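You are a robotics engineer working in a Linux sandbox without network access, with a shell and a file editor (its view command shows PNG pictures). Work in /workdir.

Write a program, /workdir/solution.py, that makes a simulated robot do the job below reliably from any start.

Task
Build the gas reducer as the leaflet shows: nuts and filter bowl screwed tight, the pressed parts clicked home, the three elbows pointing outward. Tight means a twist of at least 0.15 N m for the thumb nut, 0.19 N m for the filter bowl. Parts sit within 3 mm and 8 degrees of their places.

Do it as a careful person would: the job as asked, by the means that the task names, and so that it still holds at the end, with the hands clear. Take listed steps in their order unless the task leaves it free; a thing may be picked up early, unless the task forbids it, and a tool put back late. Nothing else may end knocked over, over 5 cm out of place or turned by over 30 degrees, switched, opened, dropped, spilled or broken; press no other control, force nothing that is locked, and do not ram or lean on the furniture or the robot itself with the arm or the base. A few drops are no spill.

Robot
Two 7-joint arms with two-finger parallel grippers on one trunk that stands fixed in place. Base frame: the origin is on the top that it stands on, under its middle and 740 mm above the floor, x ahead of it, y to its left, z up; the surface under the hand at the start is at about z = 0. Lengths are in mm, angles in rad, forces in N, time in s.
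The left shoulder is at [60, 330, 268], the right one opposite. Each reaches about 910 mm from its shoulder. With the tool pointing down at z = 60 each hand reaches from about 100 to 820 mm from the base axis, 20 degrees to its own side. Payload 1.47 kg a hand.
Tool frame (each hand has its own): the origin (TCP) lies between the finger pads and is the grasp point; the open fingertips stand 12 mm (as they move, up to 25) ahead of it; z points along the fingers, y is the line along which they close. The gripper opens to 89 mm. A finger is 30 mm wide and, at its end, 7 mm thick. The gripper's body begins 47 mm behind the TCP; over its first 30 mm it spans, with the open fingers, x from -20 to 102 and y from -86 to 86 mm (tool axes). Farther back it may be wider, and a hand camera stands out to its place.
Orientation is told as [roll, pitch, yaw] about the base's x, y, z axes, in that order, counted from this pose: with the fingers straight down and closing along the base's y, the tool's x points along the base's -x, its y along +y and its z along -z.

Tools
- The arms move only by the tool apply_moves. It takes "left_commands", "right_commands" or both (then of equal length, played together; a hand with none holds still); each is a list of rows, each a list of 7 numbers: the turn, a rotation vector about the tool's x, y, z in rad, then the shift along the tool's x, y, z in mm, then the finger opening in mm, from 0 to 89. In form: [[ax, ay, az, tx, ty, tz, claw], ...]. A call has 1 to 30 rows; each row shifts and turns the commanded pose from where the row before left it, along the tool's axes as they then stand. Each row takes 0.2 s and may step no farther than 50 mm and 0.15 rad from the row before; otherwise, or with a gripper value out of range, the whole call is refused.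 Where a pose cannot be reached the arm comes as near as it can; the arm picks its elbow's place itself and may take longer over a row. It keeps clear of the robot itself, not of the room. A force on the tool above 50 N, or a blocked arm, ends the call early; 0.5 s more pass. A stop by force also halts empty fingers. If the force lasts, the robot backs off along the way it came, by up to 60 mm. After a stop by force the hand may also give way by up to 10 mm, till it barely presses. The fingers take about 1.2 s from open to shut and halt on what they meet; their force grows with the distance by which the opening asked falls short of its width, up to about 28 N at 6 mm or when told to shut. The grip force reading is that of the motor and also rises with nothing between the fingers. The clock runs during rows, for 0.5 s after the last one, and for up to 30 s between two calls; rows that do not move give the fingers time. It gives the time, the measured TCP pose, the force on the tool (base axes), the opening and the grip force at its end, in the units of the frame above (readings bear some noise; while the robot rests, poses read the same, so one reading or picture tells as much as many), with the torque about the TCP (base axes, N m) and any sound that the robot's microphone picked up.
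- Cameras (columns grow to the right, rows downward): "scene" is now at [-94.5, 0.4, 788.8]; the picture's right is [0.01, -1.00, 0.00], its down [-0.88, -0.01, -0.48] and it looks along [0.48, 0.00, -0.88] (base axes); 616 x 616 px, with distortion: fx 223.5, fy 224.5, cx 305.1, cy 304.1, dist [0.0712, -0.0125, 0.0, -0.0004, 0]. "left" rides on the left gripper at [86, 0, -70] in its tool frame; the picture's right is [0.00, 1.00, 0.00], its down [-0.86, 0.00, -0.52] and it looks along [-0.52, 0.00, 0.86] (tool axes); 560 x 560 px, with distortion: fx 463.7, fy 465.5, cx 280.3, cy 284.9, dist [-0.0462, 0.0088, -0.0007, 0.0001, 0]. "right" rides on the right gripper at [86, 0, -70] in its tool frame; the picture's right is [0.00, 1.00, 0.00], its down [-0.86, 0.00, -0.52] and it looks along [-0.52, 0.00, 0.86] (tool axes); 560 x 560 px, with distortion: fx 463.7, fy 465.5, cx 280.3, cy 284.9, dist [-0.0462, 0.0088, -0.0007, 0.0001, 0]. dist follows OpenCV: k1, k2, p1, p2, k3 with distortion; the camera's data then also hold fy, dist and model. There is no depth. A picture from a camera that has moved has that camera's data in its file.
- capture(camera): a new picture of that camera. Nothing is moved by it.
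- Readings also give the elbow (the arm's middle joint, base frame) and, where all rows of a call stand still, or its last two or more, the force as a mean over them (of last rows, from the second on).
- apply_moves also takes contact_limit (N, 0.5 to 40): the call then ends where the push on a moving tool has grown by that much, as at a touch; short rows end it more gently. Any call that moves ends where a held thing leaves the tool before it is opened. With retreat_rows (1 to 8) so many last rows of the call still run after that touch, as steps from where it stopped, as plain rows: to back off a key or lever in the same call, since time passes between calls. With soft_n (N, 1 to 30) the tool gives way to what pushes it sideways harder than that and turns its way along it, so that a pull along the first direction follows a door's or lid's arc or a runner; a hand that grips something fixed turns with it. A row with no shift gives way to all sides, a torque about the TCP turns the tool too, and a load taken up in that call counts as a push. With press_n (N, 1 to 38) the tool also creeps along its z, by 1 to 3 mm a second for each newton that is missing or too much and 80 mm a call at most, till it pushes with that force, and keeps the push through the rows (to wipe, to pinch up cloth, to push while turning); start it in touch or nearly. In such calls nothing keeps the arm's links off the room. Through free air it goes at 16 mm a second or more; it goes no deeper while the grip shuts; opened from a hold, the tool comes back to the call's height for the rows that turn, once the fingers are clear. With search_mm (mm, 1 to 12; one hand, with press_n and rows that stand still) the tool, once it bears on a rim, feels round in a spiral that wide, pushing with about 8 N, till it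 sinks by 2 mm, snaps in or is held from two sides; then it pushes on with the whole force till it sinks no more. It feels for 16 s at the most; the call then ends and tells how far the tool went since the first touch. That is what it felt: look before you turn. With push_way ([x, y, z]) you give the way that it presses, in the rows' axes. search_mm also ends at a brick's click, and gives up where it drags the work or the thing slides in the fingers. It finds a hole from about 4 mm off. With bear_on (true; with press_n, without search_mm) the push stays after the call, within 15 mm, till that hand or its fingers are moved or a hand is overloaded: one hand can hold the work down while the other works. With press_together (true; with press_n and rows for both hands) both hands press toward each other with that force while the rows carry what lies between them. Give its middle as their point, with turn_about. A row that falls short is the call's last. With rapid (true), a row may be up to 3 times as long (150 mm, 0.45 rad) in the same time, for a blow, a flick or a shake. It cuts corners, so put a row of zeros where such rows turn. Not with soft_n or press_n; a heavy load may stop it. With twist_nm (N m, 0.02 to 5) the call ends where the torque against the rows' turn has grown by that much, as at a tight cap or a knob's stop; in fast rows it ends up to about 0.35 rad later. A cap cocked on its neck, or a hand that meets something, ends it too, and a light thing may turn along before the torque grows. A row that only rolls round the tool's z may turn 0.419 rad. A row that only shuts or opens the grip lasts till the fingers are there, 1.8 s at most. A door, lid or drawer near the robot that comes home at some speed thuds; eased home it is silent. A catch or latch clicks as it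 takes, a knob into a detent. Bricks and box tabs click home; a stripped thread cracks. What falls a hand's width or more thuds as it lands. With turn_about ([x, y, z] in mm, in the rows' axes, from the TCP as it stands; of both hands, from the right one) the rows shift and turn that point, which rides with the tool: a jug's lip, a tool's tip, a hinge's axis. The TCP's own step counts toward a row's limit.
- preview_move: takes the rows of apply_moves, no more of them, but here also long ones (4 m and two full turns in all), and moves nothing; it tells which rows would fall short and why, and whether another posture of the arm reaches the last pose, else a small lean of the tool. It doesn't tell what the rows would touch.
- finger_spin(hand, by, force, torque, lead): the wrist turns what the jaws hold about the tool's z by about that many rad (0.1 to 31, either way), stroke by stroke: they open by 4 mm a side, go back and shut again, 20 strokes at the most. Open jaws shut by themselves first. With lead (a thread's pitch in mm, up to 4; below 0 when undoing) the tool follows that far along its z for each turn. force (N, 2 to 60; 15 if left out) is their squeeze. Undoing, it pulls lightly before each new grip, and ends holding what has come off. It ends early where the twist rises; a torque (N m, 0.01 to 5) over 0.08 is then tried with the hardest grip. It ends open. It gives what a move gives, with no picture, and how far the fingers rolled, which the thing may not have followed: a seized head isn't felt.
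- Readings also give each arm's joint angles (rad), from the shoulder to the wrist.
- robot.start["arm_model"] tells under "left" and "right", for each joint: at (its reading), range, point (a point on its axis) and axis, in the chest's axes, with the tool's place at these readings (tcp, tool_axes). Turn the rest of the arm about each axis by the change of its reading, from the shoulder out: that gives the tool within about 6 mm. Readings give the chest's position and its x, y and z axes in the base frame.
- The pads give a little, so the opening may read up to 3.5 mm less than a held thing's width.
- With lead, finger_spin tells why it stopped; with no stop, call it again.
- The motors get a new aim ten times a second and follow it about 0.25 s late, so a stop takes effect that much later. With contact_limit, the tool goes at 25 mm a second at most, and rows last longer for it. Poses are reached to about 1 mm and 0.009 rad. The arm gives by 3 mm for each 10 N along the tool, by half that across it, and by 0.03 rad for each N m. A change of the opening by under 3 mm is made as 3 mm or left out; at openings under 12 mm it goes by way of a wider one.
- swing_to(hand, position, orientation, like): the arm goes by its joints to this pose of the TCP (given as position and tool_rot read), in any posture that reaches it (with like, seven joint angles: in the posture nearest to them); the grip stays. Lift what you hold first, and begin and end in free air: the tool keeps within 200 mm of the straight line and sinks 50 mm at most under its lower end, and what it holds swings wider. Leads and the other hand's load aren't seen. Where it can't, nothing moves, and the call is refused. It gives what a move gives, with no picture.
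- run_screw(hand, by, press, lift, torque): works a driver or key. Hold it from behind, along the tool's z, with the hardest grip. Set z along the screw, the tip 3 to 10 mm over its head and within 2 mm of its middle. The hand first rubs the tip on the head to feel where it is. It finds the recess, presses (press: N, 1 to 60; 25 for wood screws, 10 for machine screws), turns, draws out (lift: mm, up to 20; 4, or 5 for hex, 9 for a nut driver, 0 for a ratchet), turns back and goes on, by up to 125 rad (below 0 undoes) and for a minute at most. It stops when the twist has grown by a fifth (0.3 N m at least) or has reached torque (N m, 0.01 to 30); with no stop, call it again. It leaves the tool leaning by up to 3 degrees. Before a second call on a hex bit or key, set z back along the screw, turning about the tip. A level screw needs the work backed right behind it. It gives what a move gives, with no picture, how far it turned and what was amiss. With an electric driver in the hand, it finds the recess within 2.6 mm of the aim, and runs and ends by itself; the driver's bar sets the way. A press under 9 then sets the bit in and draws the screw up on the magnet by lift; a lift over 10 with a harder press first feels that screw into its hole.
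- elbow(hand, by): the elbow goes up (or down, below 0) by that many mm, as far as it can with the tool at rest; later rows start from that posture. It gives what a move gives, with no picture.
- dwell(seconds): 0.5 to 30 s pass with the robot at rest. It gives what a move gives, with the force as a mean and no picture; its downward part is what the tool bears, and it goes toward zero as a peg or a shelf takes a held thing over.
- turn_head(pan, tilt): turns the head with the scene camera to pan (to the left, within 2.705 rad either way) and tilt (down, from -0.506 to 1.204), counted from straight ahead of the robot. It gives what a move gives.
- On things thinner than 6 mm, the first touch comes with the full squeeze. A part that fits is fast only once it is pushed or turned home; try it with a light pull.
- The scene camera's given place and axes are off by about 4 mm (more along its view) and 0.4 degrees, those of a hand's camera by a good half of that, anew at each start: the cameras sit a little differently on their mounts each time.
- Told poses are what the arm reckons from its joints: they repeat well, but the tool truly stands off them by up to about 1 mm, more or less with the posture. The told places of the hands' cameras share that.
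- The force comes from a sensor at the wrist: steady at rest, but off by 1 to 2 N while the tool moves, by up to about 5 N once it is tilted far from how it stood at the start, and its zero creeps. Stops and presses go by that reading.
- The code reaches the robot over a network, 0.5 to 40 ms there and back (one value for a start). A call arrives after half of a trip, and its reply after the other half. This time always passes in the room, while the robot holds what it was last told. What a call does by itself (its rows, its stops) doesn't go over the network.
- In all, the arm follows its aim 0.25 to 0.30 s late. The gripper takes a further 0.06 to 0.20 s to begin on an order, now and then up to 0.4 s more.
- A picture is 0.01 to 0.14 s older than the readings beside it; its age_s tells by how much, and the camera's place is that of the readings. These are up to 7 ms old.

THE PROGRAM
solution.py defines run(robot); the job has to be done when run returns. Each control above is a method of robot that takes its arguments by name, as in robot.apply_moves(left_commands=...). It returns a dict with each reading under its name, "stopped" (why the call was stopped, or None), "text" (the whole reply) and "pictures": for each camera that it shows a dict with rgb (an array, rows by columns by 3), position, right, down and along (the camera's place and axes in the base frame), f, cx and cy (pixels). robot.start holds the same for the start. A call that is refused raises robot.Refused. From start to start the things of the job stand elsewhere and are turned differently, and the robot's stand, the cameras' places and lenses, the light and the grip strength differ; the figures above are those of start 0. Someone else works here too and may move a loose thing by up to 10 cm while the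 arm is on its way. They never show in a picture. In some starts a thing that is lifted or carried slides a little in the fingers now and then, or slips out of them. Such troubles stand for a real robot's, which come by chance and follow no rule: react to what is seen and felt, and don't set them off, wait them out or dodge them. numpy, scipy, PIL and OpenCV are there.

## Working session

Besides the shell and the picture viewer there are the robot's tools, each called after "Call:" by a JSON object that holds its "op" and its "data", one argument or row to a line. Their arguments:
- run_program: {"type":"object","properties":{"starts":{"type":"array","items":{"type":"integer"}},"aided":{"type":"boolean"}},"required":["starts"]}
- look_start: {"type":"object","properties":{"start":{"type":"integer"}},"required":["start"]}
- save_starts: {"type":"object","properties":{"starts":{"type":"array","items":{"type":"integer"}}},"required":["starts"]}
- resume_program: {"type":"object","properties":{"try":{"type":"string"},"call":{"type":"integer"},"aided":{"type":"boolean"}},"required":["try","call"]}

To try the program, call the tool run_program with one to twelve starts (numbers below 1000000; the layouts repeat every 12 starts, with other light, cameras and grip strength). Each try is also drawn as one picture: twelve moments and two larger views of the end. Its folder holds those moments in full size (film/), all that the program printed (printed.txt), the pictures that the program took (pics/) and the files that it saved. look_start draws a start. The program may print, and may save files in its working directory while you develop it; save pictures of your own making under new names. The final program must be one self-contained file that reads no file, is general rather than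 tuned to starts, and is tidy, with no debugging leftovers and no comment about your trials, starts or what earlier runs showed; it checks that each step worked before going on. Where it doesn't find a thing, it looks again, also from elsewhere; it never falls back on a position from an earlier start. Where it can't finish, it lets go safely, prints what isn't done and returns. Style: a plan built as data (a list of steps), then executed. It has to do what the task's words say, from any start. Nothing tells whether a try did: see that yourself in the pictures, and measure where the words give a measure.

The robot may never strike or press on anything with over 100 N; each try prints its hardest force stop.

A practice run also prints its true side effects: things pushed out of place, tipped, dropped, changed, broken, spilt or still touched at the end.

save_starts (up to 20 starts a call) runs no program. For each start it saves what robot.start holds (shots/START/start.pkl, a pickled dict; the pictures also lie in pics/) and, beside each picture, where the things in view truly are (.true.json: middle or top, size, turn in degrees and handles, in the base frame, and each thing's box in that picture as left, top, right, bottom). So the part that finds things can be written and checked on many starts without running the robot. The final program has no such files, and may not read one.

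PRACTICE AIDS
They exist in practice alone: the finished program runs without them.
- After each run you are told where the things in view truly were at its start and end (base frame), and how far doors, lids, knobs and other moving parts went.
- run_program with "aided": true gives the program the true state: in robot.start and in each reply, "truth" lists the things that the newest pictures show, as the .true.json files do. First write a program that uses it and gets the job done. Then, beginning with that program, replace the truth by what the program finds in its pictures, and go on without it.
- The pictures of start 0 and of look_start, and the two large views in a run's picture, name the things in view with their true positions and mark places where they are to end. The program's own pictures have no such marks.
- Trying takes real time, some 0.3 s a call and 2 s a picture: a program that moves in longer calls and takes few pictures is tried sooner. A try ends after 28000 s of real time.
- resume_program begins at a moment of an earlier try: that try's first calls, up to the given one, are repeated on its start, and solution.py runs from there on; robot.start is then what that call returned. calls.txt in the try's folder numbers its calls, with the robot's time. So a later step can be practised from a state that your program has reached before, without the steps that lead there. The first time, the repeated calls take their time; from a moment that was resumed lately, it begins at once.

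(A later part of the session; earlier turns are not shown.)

```bash
cd /workdir && cat dev/src/30_models.py dev/src/40_motion.py
```

```text
# ---------------------------------------------------------------- what stands on the table

# The body's frame: origin on the table under the middle of its rim, x toward the leaflet, y toward the filter.
STUDS = [(38.8, 38.8), (-38.8, -38.8), (-38.8, 38.8), (38.8, -38.8)]
INLET_PORT, SENSOR_PORT, GAS_PORT = (71.75, 18.8), (71.75, -17.0), (-71.7, 0.0)
WATER_PORTS = [(21.9, -79.6), (-21.9, -79.6)]
VALVE_SEAT, FORKS, FILTER_POST = (0.0, 16.9), (0.0, -12.0), (0.0, 87.4)
PLATE_TOP, PORT_TOP, RIM_TOP = 6.4, 40.8, 58.5

BODY = Shape(
    brick("blue", -91.5, 91.5, -111.4, 121.3, 0, PLATE_TOP),
    *(rod("grey", 8, PLATE_TOP, 12, x, y, drawn=False) for x in (-79, 79) for y in (-99, 109)),
    rod("grey", 44, PLATE_TOP, 29.5, drawn=False),
    lathe("grey", [(0, 30), (47.65, 30), (47.65, RIM_TOP), (38.2, RIM_TOP), (36.7, 57), (36.7, 53.75),
                   (30.7, 53.75), (30.7, 30.1), (0, 30.1)]),
    *(rod("grey", 10.35, PLATE_TOP, RIM_TOP, *stud) for stud in STUDS),
    *(rod("grey", 2.9, RIM_TOP, 72, *stud, bevel=1) for stud in STUDS),
    *(brick("grey", 7.05 * side, 12.9 * side, -19.9, -4.1, 30.1, 45.8, drawn=False) for side in (-1, 1)),
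    *(brick("grey", 7.05 * side, 12.9 * side, y, y + 3.4, 45.8, 52.6) for side in (-1, 1) for y in (-19.9, -7.5)),
    lathe("brass", [(11.85, 30.1), (11.85, 35.7), (7.7, 35.7), (6.45, 34.2), (6.45, 30.1)], *VALVE_SEAT),
    *(lathe("grey", [(11.15, 29), (11.15, PORT_TOP), (7.15, PORT_TOP), (5.85, 39.2), (5.85, 29)], *port)
      for port in (INLET_PORT, SENSOR_PORT, GAS_PORT, *WATER_PORTS)),
    *(brick("grey", *sides, PLATE_TOP, 29, drawn=False) for sides in
      ((-34.35, 34.35, -91.5, -35), (-83.2, -35, -12.7, 12.7), (35, 84.7, -30.9, 30.9), (-18.4, 18.4, 35, 87.4))),
    brick("brass", -8, 8, 107, 119, 10, 26, drawn=False),
    rod("grey", 20.95, PLATE_TOP, 32, *FILTER_POST),
    rod("brass", 14.6, 32, 37.8, *FILTER_POST, bevel=1),
    rod("grey", 3.75, 37.8, 75.5, *FILTER_POST, bevel=1.3),
    spacing=3)

BLOCK_TOP = 14.0
BLOCK_HOLES = [(25.8, 0), (-25.8, 0), (25.8, 57.3), (-25.8, 57.3), (-25.8, -57.3)]
BLOCK = Shape(brick("slate", -51.6, 51.6, -90, 90, 0, BLOCK_TOP),
              *(lathe("slate", [(8, BLOCK_TOP), (5.85, BLOCK_TOP), (5.85, 5)], *hole) for hole in BLOCK_HOLES),
              spacing=3)

LEAFLET = Shape(wedge("white", 0, 150, 210, 0, 262), spacing=7)

ARM_FOOT = Shape(rod("white", 66, 0, 15), rod("white", 52, 15, 200), rod("white", 95, 200, 330),
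                 brick("white", -95, 0, -25, 25, 0, 60), spacing=6)
# The robot keeps its hands out of these two: the room round each arm's foot, and round the other arm's shoulder.
FOOT_ZONE = Shape(*ARM_FOOT.pieces[::3], rod("white", 68, 100, 330),
                  lathe("white", [(52, 0), (64, 17), (71.5, 35), (73.5, 52), (73.5, 86), (70, 108), (62, 125)], 13, 0),
                  spacing=3)
SHOULDER_ZONE = Shape(lathe("white", [(68, 170), (112, 215), (112, 320), (68, 365)]), spacing=6)
ARM_LINK = Shape(lathe("white", [(80 * np.sin(a), -80 * np.cos(a)) for a in yaws(12)[:7]], sides=12), spacing=15)
HEAD_POLE = Shape(rod("grey", 51, 0, 60), rod("slate", 34, 60, 85), brick("slate", -35, 74, -27, 27, 85, 120),
                  rod("slate", 26, 0, 420).at(Pose((5, 0, 110), turn(EY * -0.35))), spacing=5)

ALONG_X, ALONG_Y = turn(EY * np.pi / 2), turn(EX * np.pi / 2)


def stem(colour):
    return lathe(colour, [(0, 0), (4.3, 0), (5.4, 1.1), (5.4, 9)])


def elbow(colour, barb):
    return Shape(stem(colour), rod(colour, 9.1, 9, 32.9, bevel=2.2),
                 rod(colour, barb, 6, 30.2, bevel=0.8).at(Pose((0, 0, 22.8), ALONG_X)))


@dataclass
class Pinch:
    """Where the pads may close on a part: round its middle, along way (or any way across a round part)."""
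    middle: tuple
    width: float
    depth: float  # how far the pads may reach past the middle
    way: tuple = None
    aside: float = 0.0  # how far from the pads' centre line the part is to sit
    squeeze: float = 8.0  # by how much the opening asked falls short of the width


@dataclass(eq=False)
class Kind:
    """A sort of part. Its frame is that of the assembly: z up, origin in the middle of the underside."""
    name: str
    shape: Shape
    pinches: list
    folds: int = 0  # how often it looks the same in one turn about z; 0 for a round part
    lies: bool = False  # whether it is likelier to lie than to stand
    reversible: bool = False  # whether either end may be up

    @cached_property
    def rests(self):
        """The turns in which it can lie on a table, one for each steady side."""
        planes = ConvexHull(self.shape.corners).equations
        centre = self.shape.weight_centre
        heights = -planes @ np.r_[centre, 1]
        feet = centre + planes[:, :3] * heights[:, None]
        steady = (np.c_[feet, np.ones(len(feet))] @ planes.T).max(1) < 0.01
        downs = []
        for down in planes[steady, :3][np.argsort(heights[steady])]:
            if self.folds != 1:
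                down = turn(EZ * (wrap(heading(down), 2 * np.pi / (self.folds or 1e6)) - heading(down))) @ down
            if all(angle_between(down, other) > 0.5 for other in downs) and not (self.reversible and down[2] > 0.5):
                downs.append(down)
        return [swing(down, -EZ) if down[2] < 0.9999 else DOWN for down in downs]

    def turned_over(self, pose):
        return pose.turned(pose.R[:, 0] * np.pi, pose(self.shape.middle))

    def usual(self, rest):
        return abs(rest[2, 2]) < 0.3 and abs(rest[2, 0]) < (0.5 if self.folds else 2) if self.lies else rest[2, 2] > 0.99


BUNG = Kind("inlet bung", Shape(stem("yellow"), rod("yellow", 8.75, 9, 24, bevel=1)),
            [Pinch((0, 0, 21), 17.5, 6.5, squeeze=17.5), Pinch((0, 0, 12), 24, 6, (0, 0, 1))], lies=True)
SENSOR = Kind("temperature sensor",
              Shape(stem("brass"), rod("brass", 8.6, 9, 15), rod("green", 7.8, 15, 34.8, bevel=1.2)),
              [Pinch((0, 0, 27), 15.6, 6.5), Pinch((0, 0, 17.4), 34.8, 6, (0, 0, 1))], lies=True)
PIN = Kind("valve pin", Shape(rod("black", 5.3, 0, 1.7), rod("brass", 5.85, 1.7, 14.3, bevel=0.8)),
           [Pinch((0, 0, 11), 11.7, 3.8), Pinch((0, 0, 11), 11.7, 3.8, aside=4.6)])
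LEVER = Kind("valve lever", Shape(brick("orange", -7.8, 35.8, -5.2, 5.2, 0, 7.45),
                                  rod("grey", 2.15, -13.6, 13.6).at(Pose((0, 0, 2.6), ALONG_Y))),
             [Pinch((24, 0, 4.5), 10.2, 3.3, (0, 1, 0)), Pinch((14.05, 0, 4.5), 43.9, 3.3, (1, 0, 0))], folds=1)
DIAPHRAGM = Kind("diaphragm", Shape(lathe("red", [(0, 0), (35.75, 0), (35.75, 2.2), (21.6, 2.2)]),
                                    rod("grey", 21.6, 2.2, 4), rod("grey", 8.35, 4, 22, bevel=1.5)),
                 [Pinch((0, 0, 15), 16.7, 7)])
SPRING = Kind("main spring", Shape(coil("blue", 9.3, 12.1, 29.7)), [Pinch((0, 0, 21), 24.3, 9)], reversible=True)
SPRING_SEAT = Kind("spring seat", Shape(rod("brass", 7.8, 0, 5), rod("brass", 12.4, 5, 14, bevel=1.1)),
                   [Pinch((0, 0, 10), 24.9, 4.5)])
COVER = Kind("cover", Shape(lathe("grey", [(0, 0), (46.8, 0), (46.8, 6.3), (31.7, 6.3), (18.6, 17), (18.6, 43),
                                           (17.6, 44), (0, 44)]), rod("brass", 6.8, 44, 53, bevel=1),
                            *(tube("grey", 3.45, 10.2, 0, 6.3, *stud) for stud in STUDS),
                            *(wedge("grey", -45, -18, 1.3, 6.3, 22).at(flat_pose(0, 0, 0, yaw)) for yaw in yaws(4))),
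             [Pinch((0, 0, 33), 37.4, 12, way) for way in ((1, 1, 0), (1, -1, 0))], folds=4)
NUT = Kind("thumb nut", Shape(lathe("brass", [(3.25, 6), (3.25, 0.9), (4.05, 0), (6.4, 0), (6.4, 3), (10, 3),
                                              (10, 12.25), (9.2, 13.2), (3.25, 13.2), (3.25, 6)])),
           [Pinch((0, 0, 9), 20.1, 4.8)])
CAP = Kind("adjuster cap", Shape(lathe("red", [(0, 9), (7.2, 9), (7.2, 0), (10.3, 0), (10.3, 11.9), (9, 13.2),
                                               (0, 13.2)])), [Pinch((0, 0, 8), 20.7, 5.5)])
ELEMENT = Kind("filter element", Shape(tube("grey", 4.6, 11.8, 0, 1.5), lathe("brass", [(11.5, 1.5), (11.5, 24.5)]),
                                       tube("grey", 4.6, 11.8, 24.5, 26)), [Pinch((0, 0, 18), 23.8, 8)], reversible=True)
MAGNET = Kind("ring magnet", Shape(tube("black", 4.6, 10.4, 0, 10)), [Pinch((0, 0, 6), 20.7, 4.3)], reversible=True)
BOWL = Kind("filter bowl", Shape(lathe("brass", [(0, 46), (15.2, 46), (15.2, 0), (18.75, 0), (18.75, 48.1),
                                                 (16.85, 50), (0, 50)])),
            [Pinch((0, 0, 37), 37.5, 12), Pinch((0, 0, 25), 50, 6, (0, 0, 1))], lies=True)
ELBOW_PINCHES = [Pinch((0, 0, 24), 18.2, 10, (0, 1, 0)), Pinch((10.55, 0, 23.5), 39.3, 7, (1, 0, 0)),
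                 Pinch((0, 0, 16.45), 32.9, 6, (0, 0, 1))]
GAS_ELBOW = Kind("gas elbow", elbow("brass", 5.35), ELBOW_PINCHES, folds=1, lies=True)
WATER_ELBOW = Kind("water elbow", elbow("black", 6.65), ELBOW_PINCHES, folds=1, lies=True)
KINDS = (BUNG, SENSOR, PIN, LEVER, DIAPHRAGM, SPRING, SPRING_SEAT, COVER, NUT, CAP, ELEMENT, MAGNET, BOWL,
         GAS_ELBOW, WATER_ELBOW)


# ---------------------------------------------------------------- the hand and what it must not meet

TRAVEL_HEIGHT = 62.0  # over the tallest loose part, wherever it may have been put


class Trouble(Exception):
    """A step did not go as meant; it may be tried again."""


def tip_reach(opening):
    """How far the fingertips stand ahead of the TCP."""
    return float(np.sqrt(55.0 ** 2 - (opening / 2 - 9) ** 2) - 30.0)


@lru_cache(maxsize=64)
def hand_balls(opening):
    """Balls (x, y, z, radius) in the tool frame that outline the hand."""
    tip, half = tip_reach(opening), opening / 2
    balls = []
    for side in (-1, 1):
        balls += [(x, side * (half + 3.3), tip - back, 3.4)
                  for x in np.linspace(-11.8, 11.8, 7) for back in (3.2, 7, 12, 19, 27, 36)]
        balls += [(x, side * (half + 9.8), tip - back, 3.3) for x in (-7, 0, 7) for back in (12, 17, 23, 30, 37)]
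        balls += [(x, side * (half + 11), tip - 47, 7) for x in (-9, 0, 9)]
        balls += [(0, side * (half + out), tip - back, 9) for out, back in ((24, 61), (40, 71), (32, 86))]
    balls += [(0, y, z, r) for z, r, wide in ((-70, 24, 29), (-95, 31, 22), (-125, 38, 10)) for y in (-wide, 0, wide)]
    balls += [(-44, y, z, 15) for y in (-7, 7) for z in (-92, -110)]
    balls += [(95, 0, -85, 20), (72, 0, -102, 12), (52, 0, -115, 12)]
    balls += [(0, 0, -160, 46), (0, 0, -200, 51), (0, 0, -242, 54)]
    return np.array(balls, float)


def placed(balls, *poses):
    return np.vstack([np.c_[pose(balls[:, :3]), balls[:, 3]] for pose in poses])


def clearance(balls, things, enough=20.0):
    """The least gap between the balls and any of the (shape, pose) pairs, counted up to enough."""
    gap = enough
    for shape, pose in things:
        local = (balls[:, :3] - pose.p) @ pose.R
        near = (np.abs(local - shape.middle) - shape.half).max(1) < balls[:, 3] + gap
        if near.any():
            distances, _ = shape.tree.query(local[near], distance_upper_bound=balls[near, 3].max() + gap)
            gap = min(gap, float((distances - balls[near, 3]).min()))
    return gap


def lowest(balls):
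    return float((balls[:, 2] - balls[:, 3]).min())


# ---------------------------------------------------------------- arms

def straight(a, b, step=45.0, angle=0.14):
    """Poses from a (left out) to b, each within one row of the one before."""
    about = rotvec(a.R.T @ b.R)
    count = int(max(1, np.ceil(norm(b.p - a.p) / step), np.ceil(norm(about) / angle)))
    return [Pose(a.p + (b.p - a.p) * t, a.R @ turn(about * t)) for t in np.arange(1, count + 1) / count]


def through(poses, **limits):
    return [pose for a, b in zip(poses, poses[1:]) for pose in straight(a, b, **limits)]


class Chain:
    """The arm's kinematics. Like the arm itself, it follows a path with the least joint motion."""

    def __init__(self, model, chest):
        self.zero = np.array(model["at"], float)
        self.range = np.array(model["range"], float)
        self.points = chest(model["point"])
        self.axes = unit(np.array(model["axis"], float) @ chest.R.T)
        self.tool = chest @ Pose(model["tcp"], np.array(model["tool_axes"]).T)
        self.foot = self.points[0] * (1, 1, 0)
        self.neighbour = SHOULDER_ZONE, Pose(self.foot * (1, -1, 0))

    def forward(self, q):
        R, t = np.eye(3), np.zeros(3)
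        points, axes = np.empty((7, 3)), np.empty((7, 3))
        for i in range(7):
            points[i], axes[i] = R @ self.points[i] + t, R @ self.axes[i]
            R = R @ turn(self.axes[i] * (q[i] - self.zero[i]))
            t = points[i] - R @ self.points[i]
        return Pose(t, R) @ self.tool, points, axes

    def solve(self, q, goal, tidy=0):
        """Joints near q that reach the goal; for the first tidy rounds the elbow is also drawn upright."""
        for i in range(tidy + 12):
            tool, points, axes = self.forward(q)
            error = np.r_[(goal.p - tool.p) / 1000, cv2.Rodrigues(goal.R @ tool.R.T)[0].ravel()]
            if i >= tidy and norm(error) < 3e-4:
                return q
            J = np.r_[np.cross(axes, tool.p - points).T / 1000, axes.T]
            wish = -0.3 * q * (0, 0, 1, 0, 0, 0, 0) * (i < tidy)
            step = wish + J.T @ np.linalg.solve(J @ J.T + 1e-5 * np.eye(6), error - J @ wish)
            q = q + step * min(1.0, 0.5 / max(norm(step), 1e-9))
        return None

    def slack(self, q):
        """How far the joints are from their limits, the arm from stretched, and the wrist from over the shoulder."""
        wrist = self.forward(q)[1][5] - self.foot
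        return min(*(q - self.range[:, 0]), *(self.range[:, 1] - q), q[3] - 0.45, (norm(wrist[:2]) - 100) / 300)

    @staticmethod
    def sprawl(q):
        """How far the elbow lies over to one side, from 0 for upright to 1 for level."""
        return abs(np.sin(q[1]) * np.sin(q[2]))

    def follow(self, q, poses):
        """The joints along a path, or None where it runs into a limit."""
        track, least = [], min(0.04, self.slack(q) - 0.005)
        for pose in poses:
            before, q = q, self.solve(q, pose)
            if q is None or np.abs(q - before).max() > 0.7 or self.slack(q) < least:
                return None
            track.append(q)
        return track

    def keeps_clear(self, track, things):
        balls = []
        for q in track:
            elbow, wrist, flange = self.forward(q)[1][[3, 5, 6]]
            balls += [(*point, 72) for point in np.linspace(elbow, wrist, 5)] + [(*flange, 55)]
        return lowest(np.array(balls)) > 15 and clearance(np.array(balls), things, 6) > 5

    def upright(self, pose):
        """The joints that give the pose with the elbow up, if any do."""
        q = vec(heading(pose((0, 0, -190)) - self.foot), 0.2, 0, 2.0, 0, 1.0, self.polar(pose)[5] - np.pi)
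        q[[0, 6]] *= self.axes[0, 2], -self.axes[0, 2]
        return self.solve(q, pose, tidy=8)

    def reaches(self, pose, things):
        out = pose((0, 0, -190)) - self.foot
        if not 150 < norm(out[:2]) < 730 or clearance(placed(hand_balls(50), pose), [self.neighbour], 3) < 2:
            return False
        q = self.upright(pose)
        return q is not None and self.slack(q) > 0.06 and self.keeps_clear([q], things)

    def polar(self, pose):
        """Radius, bearing and height about the arm's foot; then the tool's lean and roll from that bearing."""
        out = pose.p - self.foot
        bearing = heading(out)
        R = turn(-EZ * bearing) @ pose.R
        lean = swing(-EZ, R[:, 2])
        roll = Pose(R=lean.T @ R).yaw % (2 * np.pi)
        return vec(norm(out[:2]), bearing, out[2], *rotvec(lean)[:2], roll)

    def from_polar(self, values):
        radius, bearing, height, lean_x, lean_y, roll = values
        B = turn(EZ * bearing)
        return Pose(self.foot + B @ vec(radius, 0, height), B @ turn((lean_x, lean_y, 0)) @ attitude(roll))

    def crowding(self, poses):
        """By how much the hand comes nearer to the other arm or to the head's pole than the robot likes."""
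        palms = np.array([pose((15, 0, -90))[:2] for pose in poses])
        posts = ((self.foot[:2] * (1, -1), 215), (np.zeros(2), 150))
        return np.array([max(0.0, room - np.linalg.norm(palms - post, axis=1).min()) for post, room in posts])

    def arcs(self, start, goal, laps):
        """Ways round the arm's foot from start to goal, the low and short ones first."""
        a, b = self.polar(start), self.polar(goal)
        b[5] += 2 * np.pi * laps
        courses = [[a, b]]
        for rise in (0, 50, 110, 200):
            over_a, over_b = a.copy(), b.copy()
            over_a[2] = over_b[2] = max(a[2], b[2]) + rise
            ring = [np.r_[340, over_a[1:]], np.r_[340, over_b[1:]]]
            courses += [[a, over_a, over_b, b], [a, *ring, b], [a, over_a, *ring, over_b, b]]
        for stations in courses:
            poses = [start]
            for u, v in zip(stations, stations[1:]):
                d = v - u
                length = norm((d[0], d[1] * max(u[0], v[0]), d[2]))
                count = int(np.ceil(max(length / 44, norm((d[3], d[4], d[5] + d[1])) / 0.125) - 0.01))
                poses += [self.from_polar(u + d * (i + 1) / count) for i in range(count)]
            yield through(poses) or [goal]


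class Arm:
    def __init__(self, robot, side):
        self.robot, self.side = robot, side
        start = robot.start
        chest = Pose(start["chest position"], np.array(start["chest axes"]).T)
        self.chain = Chain(start["arm_model"][side], chest)
        self.sign = float(np.sign(self.chain.foot[1]))
        self.mount = Mount()
        self.load = None  # the part in the fingers, with its pose in the tool frame
        self.clicks = 0
        self.trail = []  # the last way travelled
        self.note(start)
        self.unloaded = self.force  # the force reading before the last touch
        self.claw = min(89.0, self.width)

    def note(self, reply):
        def read(name):
            return np.array(reply[f"{self.side}_{name}"], float)
        self.pose = Pose(read("position"), Rotation.from_euler("xyz", read("tool_rot")).as_matrix() @ DOWN)
        self.q, self.force, self.width = read("joint angles"), read("wrist_force"), float(read("grip_width"))
        self.aim = self.pose  # the commanded pose, from which rows count
        self.clicks += any(sound in reply["text"].partition("heard:")[2].partition("\n")[0] for sound in ("snap", "click"))
        if "left the tool" in (reply.get("stopped") or ""):
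            self.load = None
        return reply

    def rows(self, poses):
        steps = [a.inv @ b for a, b in zip([self.aim] + poses, poses)]
        return [[*map(float, rotvec(step.R)), *map(float, step.p), float(self.claw)] for step in steps]

    def send(self, rows, **options):
        for i in range(0, len(rows), 30):
            aim, batch = self.aim, rows[i:i + 30]
            for row in batch:
                aim = aim @ Pose(row[3:6], turn(row[:3]))
            reply = self.note(self.robot.apply_moves(**{f"{self.side}_commands": batch}, **options))
            if reply["stopped"] or "out of reach" in reply["text"]:
                break
            if np.any([row[:6] for row in batch[-2:]]):
                self.aim = aim
        return reply

    def still(self, count):
        return [[0.0] * 6 + [float(self.claw)]] * count

    def line(self, goal, step=45.0, rest=0, **options):
        return self.send(self.rows(straight(self.aim, goal, step)) + self.still(rest), **options)

    def rise(self, by, rest=0):
        return self.line(self.aim.raised(by), step=15, rest=rest)

    def feel(self, goal):
        """Creeps toward the goal and tells whether a touch stopped it."""
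        self.unloaded = self.force
        return bool(self.line(goal, step=1.2, contact_limit=3)["stopped"])

    def push(self, force):
        """Presses down. The arm gives outward under load, so the push is aimed a little toward its foot."""
        way = unit(0.3 * unit((self.chain.foot - self.pose.p) * (1, 1, 0)) - EZ)
        return self.send(self.still(8), press_n=force, push_way=(way @ self.pose.R).tolist())

    def relax(self):
        """Gives way till the tool bears no more than it did before the touch."""
        for _ in range(6):
            if norm(self.force - self.unloaded) > 1.6:
                self.line(self.aim.shifted((self.force - self.unloaded) * (0.2, 0.2, 0.36)), rest=3)

    def grip(self, opening):
        self.claw = float(np.clip(opening, 0, 89))
        return self.send(self.still(3))

    def look(self):
        picture = self.robot.capture(camera=self.side)["pictures"][self.side]
        return View(picture, self.mount, self.pose, self.width)

    def links(self, with_hand=True):
        """The arm as a row of (shape, pose) pairs."""
        joints = np.vstack([self.chain.forward(self.q)[1][[1, 2, 3, 5, 6]], self.pose((0, 0, -60))])
        joints = joints if with_hand else joints[:3]
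        points = np.r_[joints, spread(joints[:-1], joints[1:], 60)[0]]
        return [(ARM_FOOT, Pose(self.chain.foot))] + [(ARM_LINK, Pose(point)) for point in points]

    def outline(self):
        balls = np.vstack([hand_balls(opening) for opening in {round(self.width), round(max(self.width, self.claw))}])
        return np.r_[balls, placed(self.load.kind.shape.balls, self.load.pose)] if self.load else balls

    def permits(self, *legs):
        """Asks the robot whether it would keep clear of itself on these legs of a path."""
        legs = [leg for leg in legs if leg]
        stride = sum(map(len, legs)) // (30 - len(legs)) + 1
        poses = [pose for leg in legs for pose in leg[::-stride][::-1]]
        try:
            reply = self.robot.preview_move(**{f"{self.side}_commands": self.rows(poses)})
        except self.robot.Refused:
            return False
        return "fall short" not in reply["text"]

    def routes(self, goal, things, then=(), start=None, outline=None):
        """Clear ways to the goal, each with its straight sequel through the poses in then and the last joints."""
        pose, q = start or (self.aim, self.q)
        outline = self.outline() if outline is None else outline
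        ends, things = placed(outline, pose, goal), [*things, self.chain.neighbour]
        room, height = clearance(ends, things, 16) - 1.5, min(lowest(ends) - 2, TRAVEL_HEIGHT)
        onward, crowding = through([goal, *then]), self.chain.crowding([pose, goal]) + 4
        roll = self.chain.polar(goal)[5] - self.chain.polar(pose)[5]
        for laps in (0, -np.sign(roll)):
            for path in self.chain.arcs(pose, goal, laps):
                if (self.chain.crowding(path) > crowding).any():
                    continue
                swept = placed(outline, *through([pose] + path, step=14))
                if lowest(swept) < height or clearance(swept, things, room + 0.1) < room:
                    continue
                track = self.chain.follow(q, path + onward)
                if track and self.chain.keeps_clear(track[::-2], things):
                    yield path, onward, track[-1]
                elif laps:
                    break

    def route(self, goal, things, then=(), tries=12):
        ways = itertools.islice(self.routes(goal, things, then), tries)
        return next((path for path, onward, _ in ways if self.permits(path, onward)), None)

    def travel(self, path, rest=2):
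        self.trail = [self.aim] + path
        reply = self.send(self.rows(path) + self.still(rest))
        if reply["stopped"]:
            raise Trouble(f"the {self.side} arm was stopped: {reply['stopped']}")
        if norm(self.pose.p - path[-1].p) > 12 or norm(rotvec(self.pose.R.T @ path[-1].R)) > 0.08:
            raise Trouble(f"the {self.side} arm fell short")

    def way_back(self, things):
        """The end of the last way travelled, backward, as far as it is clear."""
        if not self.trail:
            return []
        here = int(np.argmin([norm(pose.p - self.aim.p) + 200 * norm(pose.R - self.aim.R) for pose in self.trail]))
        lift, outline = max(0.0, self.aim.p[2] - self.trail[here].p[2]), self.outline()
        path, self.trail = through([self.aim] + [pose.raised(lift) for pose in self.trail[here::-1][:10]]), []
        return list(itertools.takewhile(lambda pose: clearance(placed(outline, pose), things) > 10
                                        and lowest(placed(outline, pose)) > TRAVEL_HEIGHT - 10, path))

    @property
    def drift(self):
        """How far the shoulder's joints have strayed from the posture with the elbow up."""
        like = self.chain.upright(self.pose)
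        return 0.0 if like is None else np.abs(like - self.q)[:3].max()

    def tidy_elbow(self):
        like = self.chain.upright(self.pose)
        if self.drift < 0.8 or self.chain.slack(like) < 0.05:
            return
        angles = Rotation.from_matrix(self.pose.R @ DOWN).as_euler("xyz")
        try:
            self.note(self.robot.swing_to(hand=self.side, position=self.pose.p.tolist(),
                                          orientation=angles.tolist(), like=like.tolist()))
        except self.robot.Refused:
            pass
```

```bash
cd /workdir && cat dev/src/20_view.py dev/tools.py dev/flips.py dev/dry.py dev/sub.py dev/mkstate.py
```

```text
# ---------------------------------------------------------------- pictures

LENS_PLACE = vec(86, 0, -70)
LENS_WAY = unit(vec(-0.52, 0, 0.86))
LENS_TILT = angle_between(LENS_WAY, EZ)
TONES = np.array([(1 / 3, 1 / 3, 1 / 3), (1.5, -1.5, 0), (0.5, 0.5, -1)], np.float32)  # lightness, red, yellow

# Each colour runs from shade to glare through these tints (see View.tints).
COLOURS = {
    "wood": [(-1.1, 0.02, 0.03), (0, 0, 0), (0.25, -0.02, -0.03)],
    "brass": [(-1.9, 0.25, 0.6), (-1, 0.22, 0.85), (-0.6, 0.07, 0.48), (0.2, 0.05, 0.44), (0.45, -0.13, 0.2),
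              (0.55, -0.16, -0.2)],
    "yellow": [(-0.5, 0.1, 1.2), (0, 0.06, 1.1), (0.1, 0.05, 0.8), (0.3, 0, 0.5)],
    "green": [(-1.2, -0.45, 0.1), (-0.4, -0.66, 0.12), (0, -0.4, -0.08)],
    "red": [(-1.3, 0.6, -0.15), (-0.7, 0.8, -0.12), (-0.6, 0.6, -0.18), (-0.2, 0.4, -0.2)],
    "orange": [(-1.3, 0.5, 0.5), (-0.8, 0.33, 0.2), (0.1, 0.3, 0.18), (0.4, 0.08, 0.06), (0.5, -0.14, -0.14)],
    "blue": [(-1.7, -0.35, -0.5), (-0.7, -0.52, -0.65), (-0.6, -0.36, -0.48), (-0.1, -0.3, -0.42)],
    "grey": [(-0.9, -0.14, -0.23), (0.55, -0.17, -0.26)],
    "black": [(-2.1, -0.1, -0.17), (-0.7, -0.15, -0.27)],
    "slate": [(-1.4, -0.16, -0.26), (-0.3, -0.19, -0.3)],
    "white": [(-0.2, -0.13, -0.19), (0.5, -0.14, -0.22)],
}
TINT_SPREAD, TINT_LEAST, TINT_MOST = vec(0.36, 0.06, 0.09), vec(-2.6, -1, -0.9), vec(1, 1.2, 1.7)


def tint_cells(tints):
    cells = (np.clip(tints, TINT_LEAST, TINT_MOST) - TINT_LEAST) * (3 / TINT_SPREAD)
    return tuple(np.moveaxis(cells.round().astype(np.int16), -1, 0))


@lru_cache(maxsize=None)
def likeness_table(colour):
    line = np.array(COLOURS[colour], float)
    elsewhere = np.ones(np.add(tint_cells(TINT_MOST), 1), bool)
    elsewhere[tint_cells(spread(line[:-1], line[1:], 0.01)[0])] = False
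    return np.exp(-(ndimage.distance_transform_edt(elsewhere) / 5) ** 3).astype(np.float32)


def viewpoint(target, distance, yaw, tilt=LENS_TILT):
    """The tool pose from which the hand's camera has the target in the middle of its picture."""
    R = attitude(yaw, tilt)
    return Pose(target - R @ (LENS_PLACE + LENS_WAY * distance), R)


@dataclass
class Mount:
    """How a camera truly sits, in the frame in which it is told to sit, and how it shows the table's wood."""
    error: Pose = field(default_factory=Pose)
    wood: tuple = (5.0, 0.16, 0.28)


class View:
    def __init__(self, picture, mount, tool=None, opening=None):
        self.rgb = np.ascontiguousarray(picture["rgb"], np.uint8)
        u, _, v = np.linalg.svd(np.array([picture[name] for name in ("right", "down", "along")], float).T)
        self.told = Pose(picture["position"], u @ v)
        self.focal = vec(picture["f"], picture.get("fy", picture["f"]))
        self.centre = vec(picture["cx"], picture["cy"])
        self.dist = np.array(picture.get("dist", np.zeros(5)), float)
        self.size = vec(*self.rgb.shape[1::-1])
        self.mount, self.tool, self.opening = mount, tool, opening

    @property
    def pose(self):
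        return self.told @ self.mount.error

    def within(self, frame):
        """The same picture, with its camera placed in another frame."""
        view = copy.copy(self)
        view.told, view.tool = frame.inv @ self.told, frame.inv @ self.tool
        return view

    def pixels(self, local):
        depth = np.maximum(local[..., 2], 1.0)
        x, y = np.clip(local[..., 0] / depth, -1.6, 1.6), np.clip(local[..., 1] / depth, -1.6, 1.6)
        k1, k2, p1, p2, k3 = self.dist
        r = x * x + y * y
        gain = 1 + r * (k1 + r * (k2 + r * k3))
        bent = (x * gain + 2 * p1 * x * y + p2 * (r + 2 * x * x), y * gain + p1 * (r + 2 * y * y) + 2 * p2 * x * y)
        return np.stack(bent, -1) * self.focal + self.centre

    def project(self, points):
        return self.pixels(self.pose.inv(points))

    def rays(self, pixels):
        ideal = (np.asarray(pixels, float).reshape(-1, 1, 2) - self.centre) / self.focal
        flat = cv2.undistortPoints(ideal, np.eye(3), self.dist)[:, 0]
        return unit(np.c_[flat, np.ones(len(flat))]) @ self.pose.R.T

    def on_level(self, pixels, height=0.0):
        rays, eye = self.rays(pixels), self.pose.p
        return eye + rays * ((height - eye[2]) / np.minimum(rays[:, 2:], -1e-3))

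    @cached_property
    def soft(self):
        return cv2.GaussianBlur(self.rgb.astype(np.float32), (0, 0), 0.6)

    @cached_property
    def tints(self):
        """Lightness, red over green and green over blue: logarithms, counted from those of the table's wood."""
        red, green, blue = np.log(cv2.GaussianBlur(self.soft, (0, 0), 0.6) + 8).transpose(2, 0, 1)
        tints = np.dstack([green, red - green, green - blue])
        wooden = (np.abs(tints - (5.0, 0.16, 0.28)) < (0.7, 0.1, 0.1)).all(2)
        if wooden.mean() > 0.08:
            self.mount.wood = np.median(tints[wooden], axis=0)
        return tint_cells(tints - self.mount.wood)

    def likeness(self, colour):
        return likeness_table(colour)[self.tints]

    def covered(self, pieces, margin):
        """A mask of the pixels within the margin of any of the (piece, pose) pairs."""
        mask = np.zeros(self.rgb.shape[:2], np.uint8)
        for piece, pose in pieces:
            local = (self.pose.inv @ pose)(piece.dots)
            local = local[(np.abs(local[:, :2]) < 1.6 * local[:, 2:]).all(1)]
            if len(local) > 2:
                cv2.fillConvexPoly(mask, cv2.convexHull(self.pixels(local).round().astype(np.int32)), 1)
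        return cv2.dilate(mask, np.ones((2 * margin + 1,) * 2)) > 0

    @property
    def fingers(self):
        return [(finger_shape(round(self.opening * 2) / 2, 0.9), self.tool)] if self.tool else []

    def sample(self, image, pixels):
        if not pixels.size:
            return np.zeros(pixels.shape[:-1] + image.shape[2:])
        flat = pixels.reshape(-1, pixels.shape[-2], 2).astype(np.float32)
        values = cv2.remap(image, flat, None, cv2.INTER_LINEAR, borderMode=cv2.BORDER_REPLICATE)
        return values.reshape(pixels.shape[:-1] + image.shape[2:])

    def sees(self, points, things=()):
        """Which points are in the picture and hidden neither by the fingers nor by the (shape, pose) pairs."""
        pixels = self.project(points)
        seen = ((pixels > 3) & (pixels < self.size - 4)).all(1) & (self.pose.inv(points)[:, 2] > 20)
        for shape, pose in [*things, *self.fingers]:
            back = pose.inv
            seen[seen] = ~shape.hides(back(self.pose.p), back(points[seen]))
        return seen

    def contour(self, shape, pose, others=()):
        """The indices of the shape's edge points that show as an outline or a crease."""
        sight = unit(pose.inv(self.pose.p) - shape.points)
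        left, right = (sight * shape.left).sum(1) > 0, (sight * shape.right).sum(1) > 0
        picks = np.flatnonzero((left != right) | (shape.sharp & left))
        return picks[self.sees(pose(shape.points[picks]), [(shape, pose), *others])]

    def edge_profiles(self, points, ways, reach):
        """The strength of the picture's edges across each projected edge point, in steps of half a pixel."""
        pixels = self.project(points)
        along = self.project(points + ways * 0.1) - pixels
        scale = np.linalg.norm(along, axis=1) * 10
        along = unit(along)
        across = along[:, ::-1] * (-1, 1)
        offsets = np.arange(-round(reach * 2) - 2, round(reach * 2) + 3) / 2
        lines = pixels[:, None] + across[:, None] * offsets[:, None]
        rgb = sum(self.sample(self.soft, lines + along[:, None] * s) for s in (-1.3, 0, 1.3)) / 3
        level = ndimage.uniform_filter1d(rgb, 15, axis=1, mode="nearest")[:, 1:-1] + 18
        change = ((rgb[:, 2:] - rgb[:, :-2]) / level) @ TONES.T
        return pixels, across, scale, offsets[1:-1], np.linalg.norm(change, axis=2)

    def match(self, shape, pose, picks, reach):
        """Pairs the picked edge points with the likeliest edge of the picture within reach."""
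        points = shape.points[picks]
        pixels, across, scale, offsets, strength = self.edge_profiles(pose(points), shape.ways[picks] @ pose.R.T, reach)
        before, here, after = strength[:, :-2], strength[:, 1:-1], strength[:, 2:]
        liking = np.sqrt(here) * ((here >= before) & (here > after)) * np.exp(-(offsets[1:-1] / reach) ** 2)
        rows, best = np.arange(len(points)), liking.argmax(1)
        a, b, c = before[rows, best], here[rows, best], after[rows, best]
        shift = offsets[1:-1][best] + np.clip(0.25 * (a - c) / np.minimum(a - 2 * b + c, -1e-9), -0.25, 0.25)
        trust = np.clip((b - 0.015) / 0.06, 0, 1) * (liking[rows, best] > 0)
        return Matches(self, points, pixels + across * shift[:, None], across, trust, shape.lengths[picks] * scale)


@dataclass
class Matches:
    view: View
    points: np.ndarray
    pixels: np.ndarray
    across: np.ndarray
    trust: np.ndarray
    lengths: np.ndarray

    def misses(self, pose, error):
        local = ((self.view.pose @ error).inv @ pose)(self.points)
        return ((self.view.pixels(local) - self.pixels) * self.across).sum(1)


@dataclass
class Fit:
    pose: Pose
    score: float
    shown: float


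def best_fit(fits):
    return max(fits, key=lambda found: found.score)


def fit(shape, pose, views, freedom, reaches=(8, 5, 3, 2), others=(), axes=None, pivot=None, mount=None):
    """Lays the shape's edges on those of the pictures.

    freedom is how far the pose is expected to be off: three shifts along the axes and three turns about the pivot.
    With mount, that camera's place on the hand is corrected as well. The score is the share of edges found.
    """
    axes = np.eye(3) if axes is None else axes
    pivot = shape.middle if pivot is None else pivot
    sigma = np.r_[freedom, (3, 3, 3, 0.005, 0.005, 0.005) if mount else np.zeros(6)]
    free = np.flatnonzero(sigma)
    total = np.zeros(len(free))

    def moved(step):
        d = np.zeros(12)
        d[free] = step * sigma[free]
        there = pose.turned(axes @ d[3:6], pose(pivot)).shifted(axes @ d[:3])
        return there, Pose(d[6:9], turn(d[9:]))

    def misses(step):
        return np.concatenate([m.misses(*moved(step)) for m in matches])

    for reach in reaches:
        picks = [view.contour(shape, pose, others) for view in views]
        if sum(map(len, picks)) < 6:
            return Fit(pose, 0.0, 0.0)
        for _ in range(2):
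            matches = [view.match(shape, pose, pick, reach) for view, pick in zip(views, picks)]
            trust, lengths = (np.concatenate([getattr(m, name) for m in matches]) for name in ("trust", "lengths"))
            step = np.zeros(len(free))
            left = miss = misses(step)
            if not len(free):
                break
            J = np.stack([misses(row * 1e-3) - miss for row in np.eye(len(free))], 1) / 1e-3
            for _ in range(4):
                weight = 0.1 * trust * lengths / (1 + (left / (0.3 * reach)) ** 2) ** 2
                step = -np.linalg.solve((J.T * weight) @ J + np.eye(len(free)), (J.T * weight) @ miss + total)
                left = miss + J @ step
            total += step
            pose, error = moved(step)
            if mount:
                mount.error = mount.error @ error
    return Fit(pose, float((trust * lengths * np.exp(-(left / 1.4) ** 2)).sum() / lengths.sum()), float(lengths.sum()))


import glob,pickle,sys,os,json,time
for _f in sorted(glob.glob('/workdir/dev/src/*.py')): exec(compile(open(_f).read(),_f,'exec'))
np.set_printoptions(precision=2,suppress=True,linewidth=170)
def load(f): return pickle.load(open(f,'rb'))
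def campose(d):
    U,_,V=np.linalg.svd(np.array([d['right'],d['down'],d['along']]).T); return Pose(d['position'],U@V)
def Kof(d): return np.array([[d['f'],0,d['cx']],[0,d['fy'],d['cy']],[0,0,1]])
def proj(d,P,corr=None):
    C=campose(d) if corr is None else campose(d)@corr
    X=C.inv(np.reshape(P,(-1,3)));x,y=X[:,0]/X[:,2],X[:,1]/X[:,2];k1,k2,p1,p2,k3=d['dist'];r=x*x+y*y;g=1+r*(k1+r*(k2+r*k3))
    return np.c_[d['f']*(x*g+2*p1*x*y+p2*(r+2*x*x))+d['cx'],d['fy']*(y*g+p1*(r+2*y*y)+2*p2*x*y)+d['cy']]
def ortho(d,o,ex,ey,xr,yr,s=6,step=10,corr=None,gamma=1,label=''):
    xs=np.arange(xr[0],xr[1],1/s);ys=np.arange(yr[1],yr[0],-1/s);X,Y=np.meshgrid(xs,ys)
    uv=proj(d,o+X[...,None]*ex+Y[...,None]*ey,corr).reshape(*X.shape,2).astype(np.float32)
    im=cv2.remap(np.ascontiguousarray(d['rgb'][...,::-1]),uv[...,0],uv[...,1],cv2.INTER_CUBIC)
    im=(255*(im/255.)**gamma).astype(np.uint8);ov=im.copy()
    for x in np.arange(np.ceil(xr[0]/step)*step,xr[1],step): c=int(round((x-xr[0])*s));cv2.line(ov,(c,0),(c,9999),(255,255,0),1)
    for y in np.arange(np.ceil(yr[0]/step)*step,yr[1],step): c=int(round((yr[1]-y)*s));cv2.line(ov,(0,c),(9999,c),(255,255,0),1)
    im=cv2.addWeighted(im,.7,ov,.3,0)
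    for x in np.arange(np.ceil(xr[0]/step)*step,xr[1],step): cv2.putText(im,'%g'%x,(int((x-xr[0])*s)+1,im.shape[0]-3),0,.38,(0,0,255),1)
    for y in np.arange(np.ceil(yr[0]/step)*step,yr[1],step): cv2.putText(im,'%g'%y,(1,int((yr[1]-y)*s)-1),0,.38,(0,0,255),1)
    cv2.putText(im,label,(40,14),0,.5,(0,255,255),1)
    return im
def mont(ims,c=3,o='/tmp/a.png',s=1):
    h=max(i.shape[0] for i in ims);w=max(i.shape[1] for i in ims);c=min(c,len(ims));r=-(-len(ims)//c)
    W=np.zeros((h*r,w*c,3),np.uint8)
    for k,i in enumerate(ims): W[k//c*h:k//c*h+i.shape[0],k%c*w:k%c*w+i.shape[1]]=i
    if s!=1: W=cv2.resize(W,None,fx=s,fy=s,interpolation=cv2.INTER_AREA)
    cv2.imwrite(o,W)
def toolpose(st,h): return Pose(st[h+'_position'],Rotation.from_euler('xyz',st[h+'_tool_rot']).as_matrix()@DOWN)
def rundir(n,start=None):
    return sorted(glob.glob(f'/workdir/runs/{int(n):03d}_start{"*" if start is None else start}'))[0]
class Run:
    def __init__(s,n,start=None):
        s.dir=rundir(n,start); s.shots=load(s.dir+'/shots.pkl')
        s.files=sorted((f for f in glob.glob(s.dir+'/pics/*.png') if not os.path.basename(f).startswith('000_')),key=lambda f:int(os.path.basename(f).split('_')[0]))
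        s.files=s.files[len(s.files)-len(s.shots):]
        s.mounts={h:Mount() for h in('left','right','scene')}
        for sh in s.shots:
            if 'mount' in sh: s.mounts[sh['cam']].error=Pose(*sh['mount']);s.mounts[sh['cam']].zoom=sh.get('zoom',1)
    def pic(s,i):
        d=json.load(open(s.files[i][:-3]+'json'));d['rgb']=cv2.imread(s.files[i])[...,::-1];return d
    def view(s,i):
        sh=s.shots[i];v=View(s.pic(i),s.mounts[sh['cam']],Pose(*sh['tool']) if 'tool' in sh else None,sh.get('opening'));v.index=i;v.truth=sh['truth'];return v
    def show(s,idx,c=4,sc=.7,o='/tmp/a.png',crop=None,z=1):
        ims=[]
        for i in idx:
            im=cv2.imread(s.files[i])
            if s.shots[i]['cam']!='scene': im=im[::-1,::-1]
            if crop: im=im[crop[1]:crop[3],crop[0]:crop[2]]
            im=cv2.resize(np.ascontiguousarray(im),None,fx=sc,fy=sc,interpolation=cv2.INTER_AREA if sc<1 else cv2.INTER_CUBIC)
            cv2.putText(im,f"{i} {s.shots[i].get('by','')}",(3,14),0,.5,(0,255,255),1);ims.append(im)
        mont(ims,c,o)
def overlay(v,things,z=2,centre=None,half=None,others=(),label='',raw=False):
    im=v.rgb[...,::-1]
    o=np.zeros(2)
    if centre is not None:
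        c=v.project(np.array([centre]))[0];o=np.round(c-half);im=cv2.warpAffine(im,np.array([[1,0,-o[0]],[0,1,-o[1]]]),(2*half,2*half))
    im=cv2.resize(np.ascontiguousarray(im),None,fx=z,fy=z,interpolation=cv2.INTER_CUBIC)
    im=(255*(im/255.)**.8).astype(np.uint8)
    for k,(sh,po) in enumerate([] if raw else things):
        i=v.contour(sh,po,[t for j,t in enumerate(things) if j!=k]+list(others))
        for u in ((v.project(po(sh.points[i]))-o+.5)*z-.5).round().astype(int):
            if 0<=u[0]<im.shape[1] and 0<=u[1]<im.shape[0]: im[u[1]:u[1]+1+(z>1),u[0]:u[0]+1+(z>1)]=[(0,255,0),(255,0,255),(255,255,0)][k%3]
    if v.tool: im=np.ascontiguousarray(im[::-1,::-1])
    cv2.putText(im,label,(3,14),0,.45,(0,0,0),3);cv2.putText(im,label,(3,14),0,.45,(0,255,255),1)
    return im
def vortho(r,i,*a,**k):
    m=r.mounts[r.shots[i]['cam']];d=r.pic(i);return ortho(d,*a,corr=m.error,**k)
def fitparams(make,par,groups,free,reaches=(4,3,2,2),prior=.02):
    """groups: list of (views,pose,others). Fits the named shape parameters."""
    global spread
    par=dict(par);sp=spread
    for reach in reaches:
        log=[]
        def rec(a,b,s):
            p,o,l=sp(a,b,s);log.append((o,((p-a[o])*(b-a)[o]).sum(1)/((b-a)[o]**2).sum(1),l));return p,o,l
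        spread=rec;sh=make(**par)
        D=[]
        for k in free:
            it=iter(log)
            def rep(a,b,s):
                o,t,l=next(it);return a[o]+(b-a)[o]*t[:,None],o,l
            spread=rep;D.append((make(**{**par,k:par[k]+.01}).points-sh.points)/.01)
        spread=sp;Js=[];rs=[];ws=[]
        for views,pose,others in groups:
            for v in views:
                i=v.contour(sh,pose,others);m=v.match(sh,pose,i,reach);r=m.misses(pose,Pose());P=m.points;J=[]
                for d in D: m.points=P+d[i]*.01;J.append((m.misses(pose,Pose())-r)/.01)
                Js.append(np.array(J).T);rs.append(r);ws.append(m.trust*m.lengths)
        J=np.vstack(Js);r=np.concatenate(rs);w0=np.concatenate(ws);left=r
        for _ in range(4):
            w=w0/(1+(left/(.35*reach))**2)**2;st=-np.linalg.solve((J.T*w)@J+np.eye(len(free))*prior*100,(J.T*w)@r);left=r+J@st
        for k,s in zip(free,st): par[k]=round(par[k]+float(s),2)
    return par
def cal0(r):
    B,M=load('/workdir/dev/cal0z.pkl')
    for h in M: r.mounts[h].error=Pose(*M[h][:2])
    return r
KN={k.name:k for k in list(globals().values()) if isinstance(k,Kind)};KN['reducer cover']=COVER
def truths(r):
    T=[]
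    for sh in r.shots:
        for t in sh['truth'] or []:
            if not any(t['name']==u['name'] and norm(np.subtract(t['centre'],u['centre']))<5 for u in T): T.append(t)
    return T
class FakeRobot:
    class Refused(Exception): pass
    def __init__(s,start): s.start=start
def jobof(n,start):
    S=load(rundir(n,start)+'/state.pkl');j=Job(FakeRobot(S['start']));j.outline=S['outline']
    j.fixtures={globals()[k]:Pose(*v) for k,v in S['fixtures'].items()}
    j.loose=[Part(KN[k],Pose(*p),{KN[k]:1.},w) for k,p,w in S['loose']];return j
exec(open('/workdir/dev/tools.py').read())
R={}; res={}
for n in sys.argv[1:]:
  for p in load(f'/tmp/picks{n}.pkl'):
    kind=KN[p['kind']]
    if kind not in (PIN,LEVER,NUT,CAP,BOWL): continue
    key=p['run'],p['start']; r=R.get(key) or Run(*key); R={key:r}
    seen,above,between=map(r.view,p['shots']); pose=Pose(*p['pose']); out=[]
    rocking = 0.003 if abs(pose.axis[2]) > 0.999 else 0.08
    pose=refit(kind,pose,[above],(12,8,5,3,2)).pose
    freedom = (3, 3, 1 + 10 * rocking, rocking, rocking, 0.05 if kind.folds or rocking > 0.01 else 0)
    for V in ([above,between],[seen,above,between]):
        sc=[];g=pose
        for _ in range(4):
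            f=fit(kind.shape,g,V,freedom,(8,5,3,2)); sc.append(f.score); g=f.pose.turned(f.pose.R[:,0]*np.pi,f.pose(kind.shape.middle))
        out.append(round(max(sc[::2])-max(sc[1::2]),2))
    res.setdefault(p['kind'],[]).append((*out,round(max(sc),2),*key,p['shots'][0]))
for k,v in res.items():
    v.sort(); print(k,len(v),'median',np.median([x[0] for x in v]),np.median([x[1] for x in v]),v[:5],sorted(x[1] for x in v)[:5])
"""Dry run of the planner: no pictures, no physics."""
exec(open('/workdir/dev/tools.py').read())
VERB='-v' in sys.argv
def dbg(*a):
    if VERB or a[0] in('move','no move'): LOG.append(' '.join(map(str,a)))
LOG=[]
def send(self,rows,**o):
    poses=[];aim=self.aim
    for r in rows: aim=aim@Pose(r[3:6],turn(r[:3]));poses.append(aim)
    for p in poses:
        q=self.chain.solve(self.q,p)
        if q is not None: self.q=q
    self.pose=self.aim=aim;self.width=self.claw
    return dict(stopped=None,text='')
Arm.send=send;Arm.permits=lambda s,*l:True;Arm.look=lambda s:'view'
def tidy(s):
    if s.drift>=.8: s.q=s.chain.upright(s.pose)
Arm.tidy_elbow=tidy
def seen_in_hand(k,p,v): return p
class Dry(Job):
    def find(s,kind,near):
        p=min((p for p in s.loose if p.kind is kind),key=lambda p:norm(p.middle-near),default=None)
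        if not p: raise Trouble('missing')
        if not any(s.watch(p.middle,d,without=p) for d in(205,270)): raise Trouble('cannot watch')
        return p
    def pick(s,part,move):
        a,g=move.arm,move.grasp;s.tried.append((a,g.tool));a.claw=g.opening;a.travel(move.path);a.line(g.tool);a.grip(g.pinch.width)
        a.load=Part(part.kind,squared(g.tool.inv@part.pose,g.pinch));s.loose.remove(part);a.line(g.lifted)
    def sight_body(s,*a): pass
    def examine(s,*a): pass
    def still_there(s,*a): LOG.append('DRAG')
    def insert(s,step,m): s.bring(m.arm,m.goal,m.rise);m.arm.line(m.goal@m.arm.load.pose.inv)
    def set_in(s,step):
        Job.set_in(s,step);s.built[step].p[2]=step.seat+step.proud
    def attend(s,step,sw):
        a,w=Job.attend(s,step,sw);LOG.append(f'attend {a.side} open {w.opening:.0f} price {w.price:.1f} room {clearance(placed(hand_balls(round(w.opening)),*[s.body@t for t in w.tools]),s.things(step)):.1f}');return a,w
    def press(s,step):
        try: Job.press(s,step)
        except Trouble as t:
            if 'click' not in str(t): raise
        s.built[step].p[2]=step.seat
    def screw(s,step):
        try: Job.screw(s,step)
        except AttributeError: s.built[step].p[2]=step.seat;s.busy[0].rise(50)
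def dryjob(n,start):
    j=jobof(n,start);j.__class__=Dry
    for a in j.arms: j.park(a)
    return j
def dry(j,tag):
    for step in PLAN:
        LOG.clear();t=time.time();ok=j.carry_out(step)
        moves=[l for l in LOG if l.startswith('move')]
        if not ok or VERB or len(moves)>1 or 'DRAG' in LOG or time.time()-t>15 or sum('attend' in l for l in LOG)>2:
            print(tag,step.kind.name,'OK' if ok else 'FAILED',f'{time.time()-t:.0f}s',' | '.join(l.split(' tries')[0] for l in LOG),flush=True)
        if not ok: j.built[step]=step.at(step.seat)
def why(self, goal, things, then=(), start=None, outline=None):
    pose, q = start or (self.aim, self.q); out=[]
    outline = self.outline() if outline is None else outline
    ends, things = placed(outline, pose, goal), [*things, self.chain.neighbour]
    room, height = clearance(ends, things, 16) - 1.5, min(lowest(ends) - 2, TRAVEL_HEIGHT)
    onward, crowding = through([goal, *then]), self.chain.crowding([pose, goal]) + 4
    for path in self.chain.arcs(pose, goal, 0):
        swept = placed(outline, *through([pose] + path, step=14)); track = self.chain.follow(q, path + onward)
        out.append('C' if (self.chain.crowding(path) > crowding).any() else 'L' if lowest(swept) < height else 'R' if clearance(swept, things, room + 0.1) < room else ('J' if self.chain.follow(q,path) else 'j') if not track else 'K' if not self.chain.keeps_clear(track[::-2], things) else '+')
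    return ''.join(out)+f' room {room:.0f} q{q.round(1)} {self.chain.polar(pose).round(1)}->{self.chain.polar(goal).round(1)}'
def trace():
    orig=Arm.routes
    def routes(s,*a,**k):
        got=False
        for r in orig(s,*a,**k): got=True; yield r
        if not got: print('   ',s.side,why(s,*a,**k))
    Arm.routes=routes
if sys.argv[0].endswith('dry.py'):
    for a in sys.argv[1:]:
        if ':' in a: n,s=map(int,a.split(':'));dry(dryjob(n,s),a)
def sub(f,a,b):
    import glob
    f=glob.glob('/workdir/dev/src/'+f+'*')[0]
    s=open(f).read(); assert s.count(a)==1,(f,a,s.count(a)); open(f,'w').write(s.replace(a,b))
"""mkstate.py RUN START: prints restore(robot, n_built) for resume experiments."""
exec(open('/workdir/dev/tools.py').read())
n,s=map(int,sys.argv[1:3]); S=load(rundir(n,s)+'/state.pkl'); r=Run(n,s)
P=lambda p:f'Pose({np.array(p[0]).tolist()},{np.array(p[1]).tolist()})'
print('def restore(robot, built):\n    job = Job(robot)')
print(f'    job.outline = np.array({S["outline"].tolist()}, np.float32)')
print('    job.fixtures = {'+','.join(f'{k}:{P(v)}' for k,v in S['fixtures'].items())+'}')
for i,h in enumerate(('left','right')): print(f'    job.arms[{i}].mount.error = {P((r.mounts[h].error.p,r.mounts[h].error.R))}')
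print('    KN = {k.name: k for k in KINDS}')
print('    job.loose = ['+','.join(f'Part(KN["{k}"],{P(p)},{{KN["{k}"]:1.}},{w})' for k,p,w in S['loose'])+']')
print('    job.loose = [p for p in job.loose if any(s.kind is p.kind for s in PLAN[built:])]')
print('    job.built = {s: s.at(s.seat) for s in PLAN[:built]}\n    return job')
```

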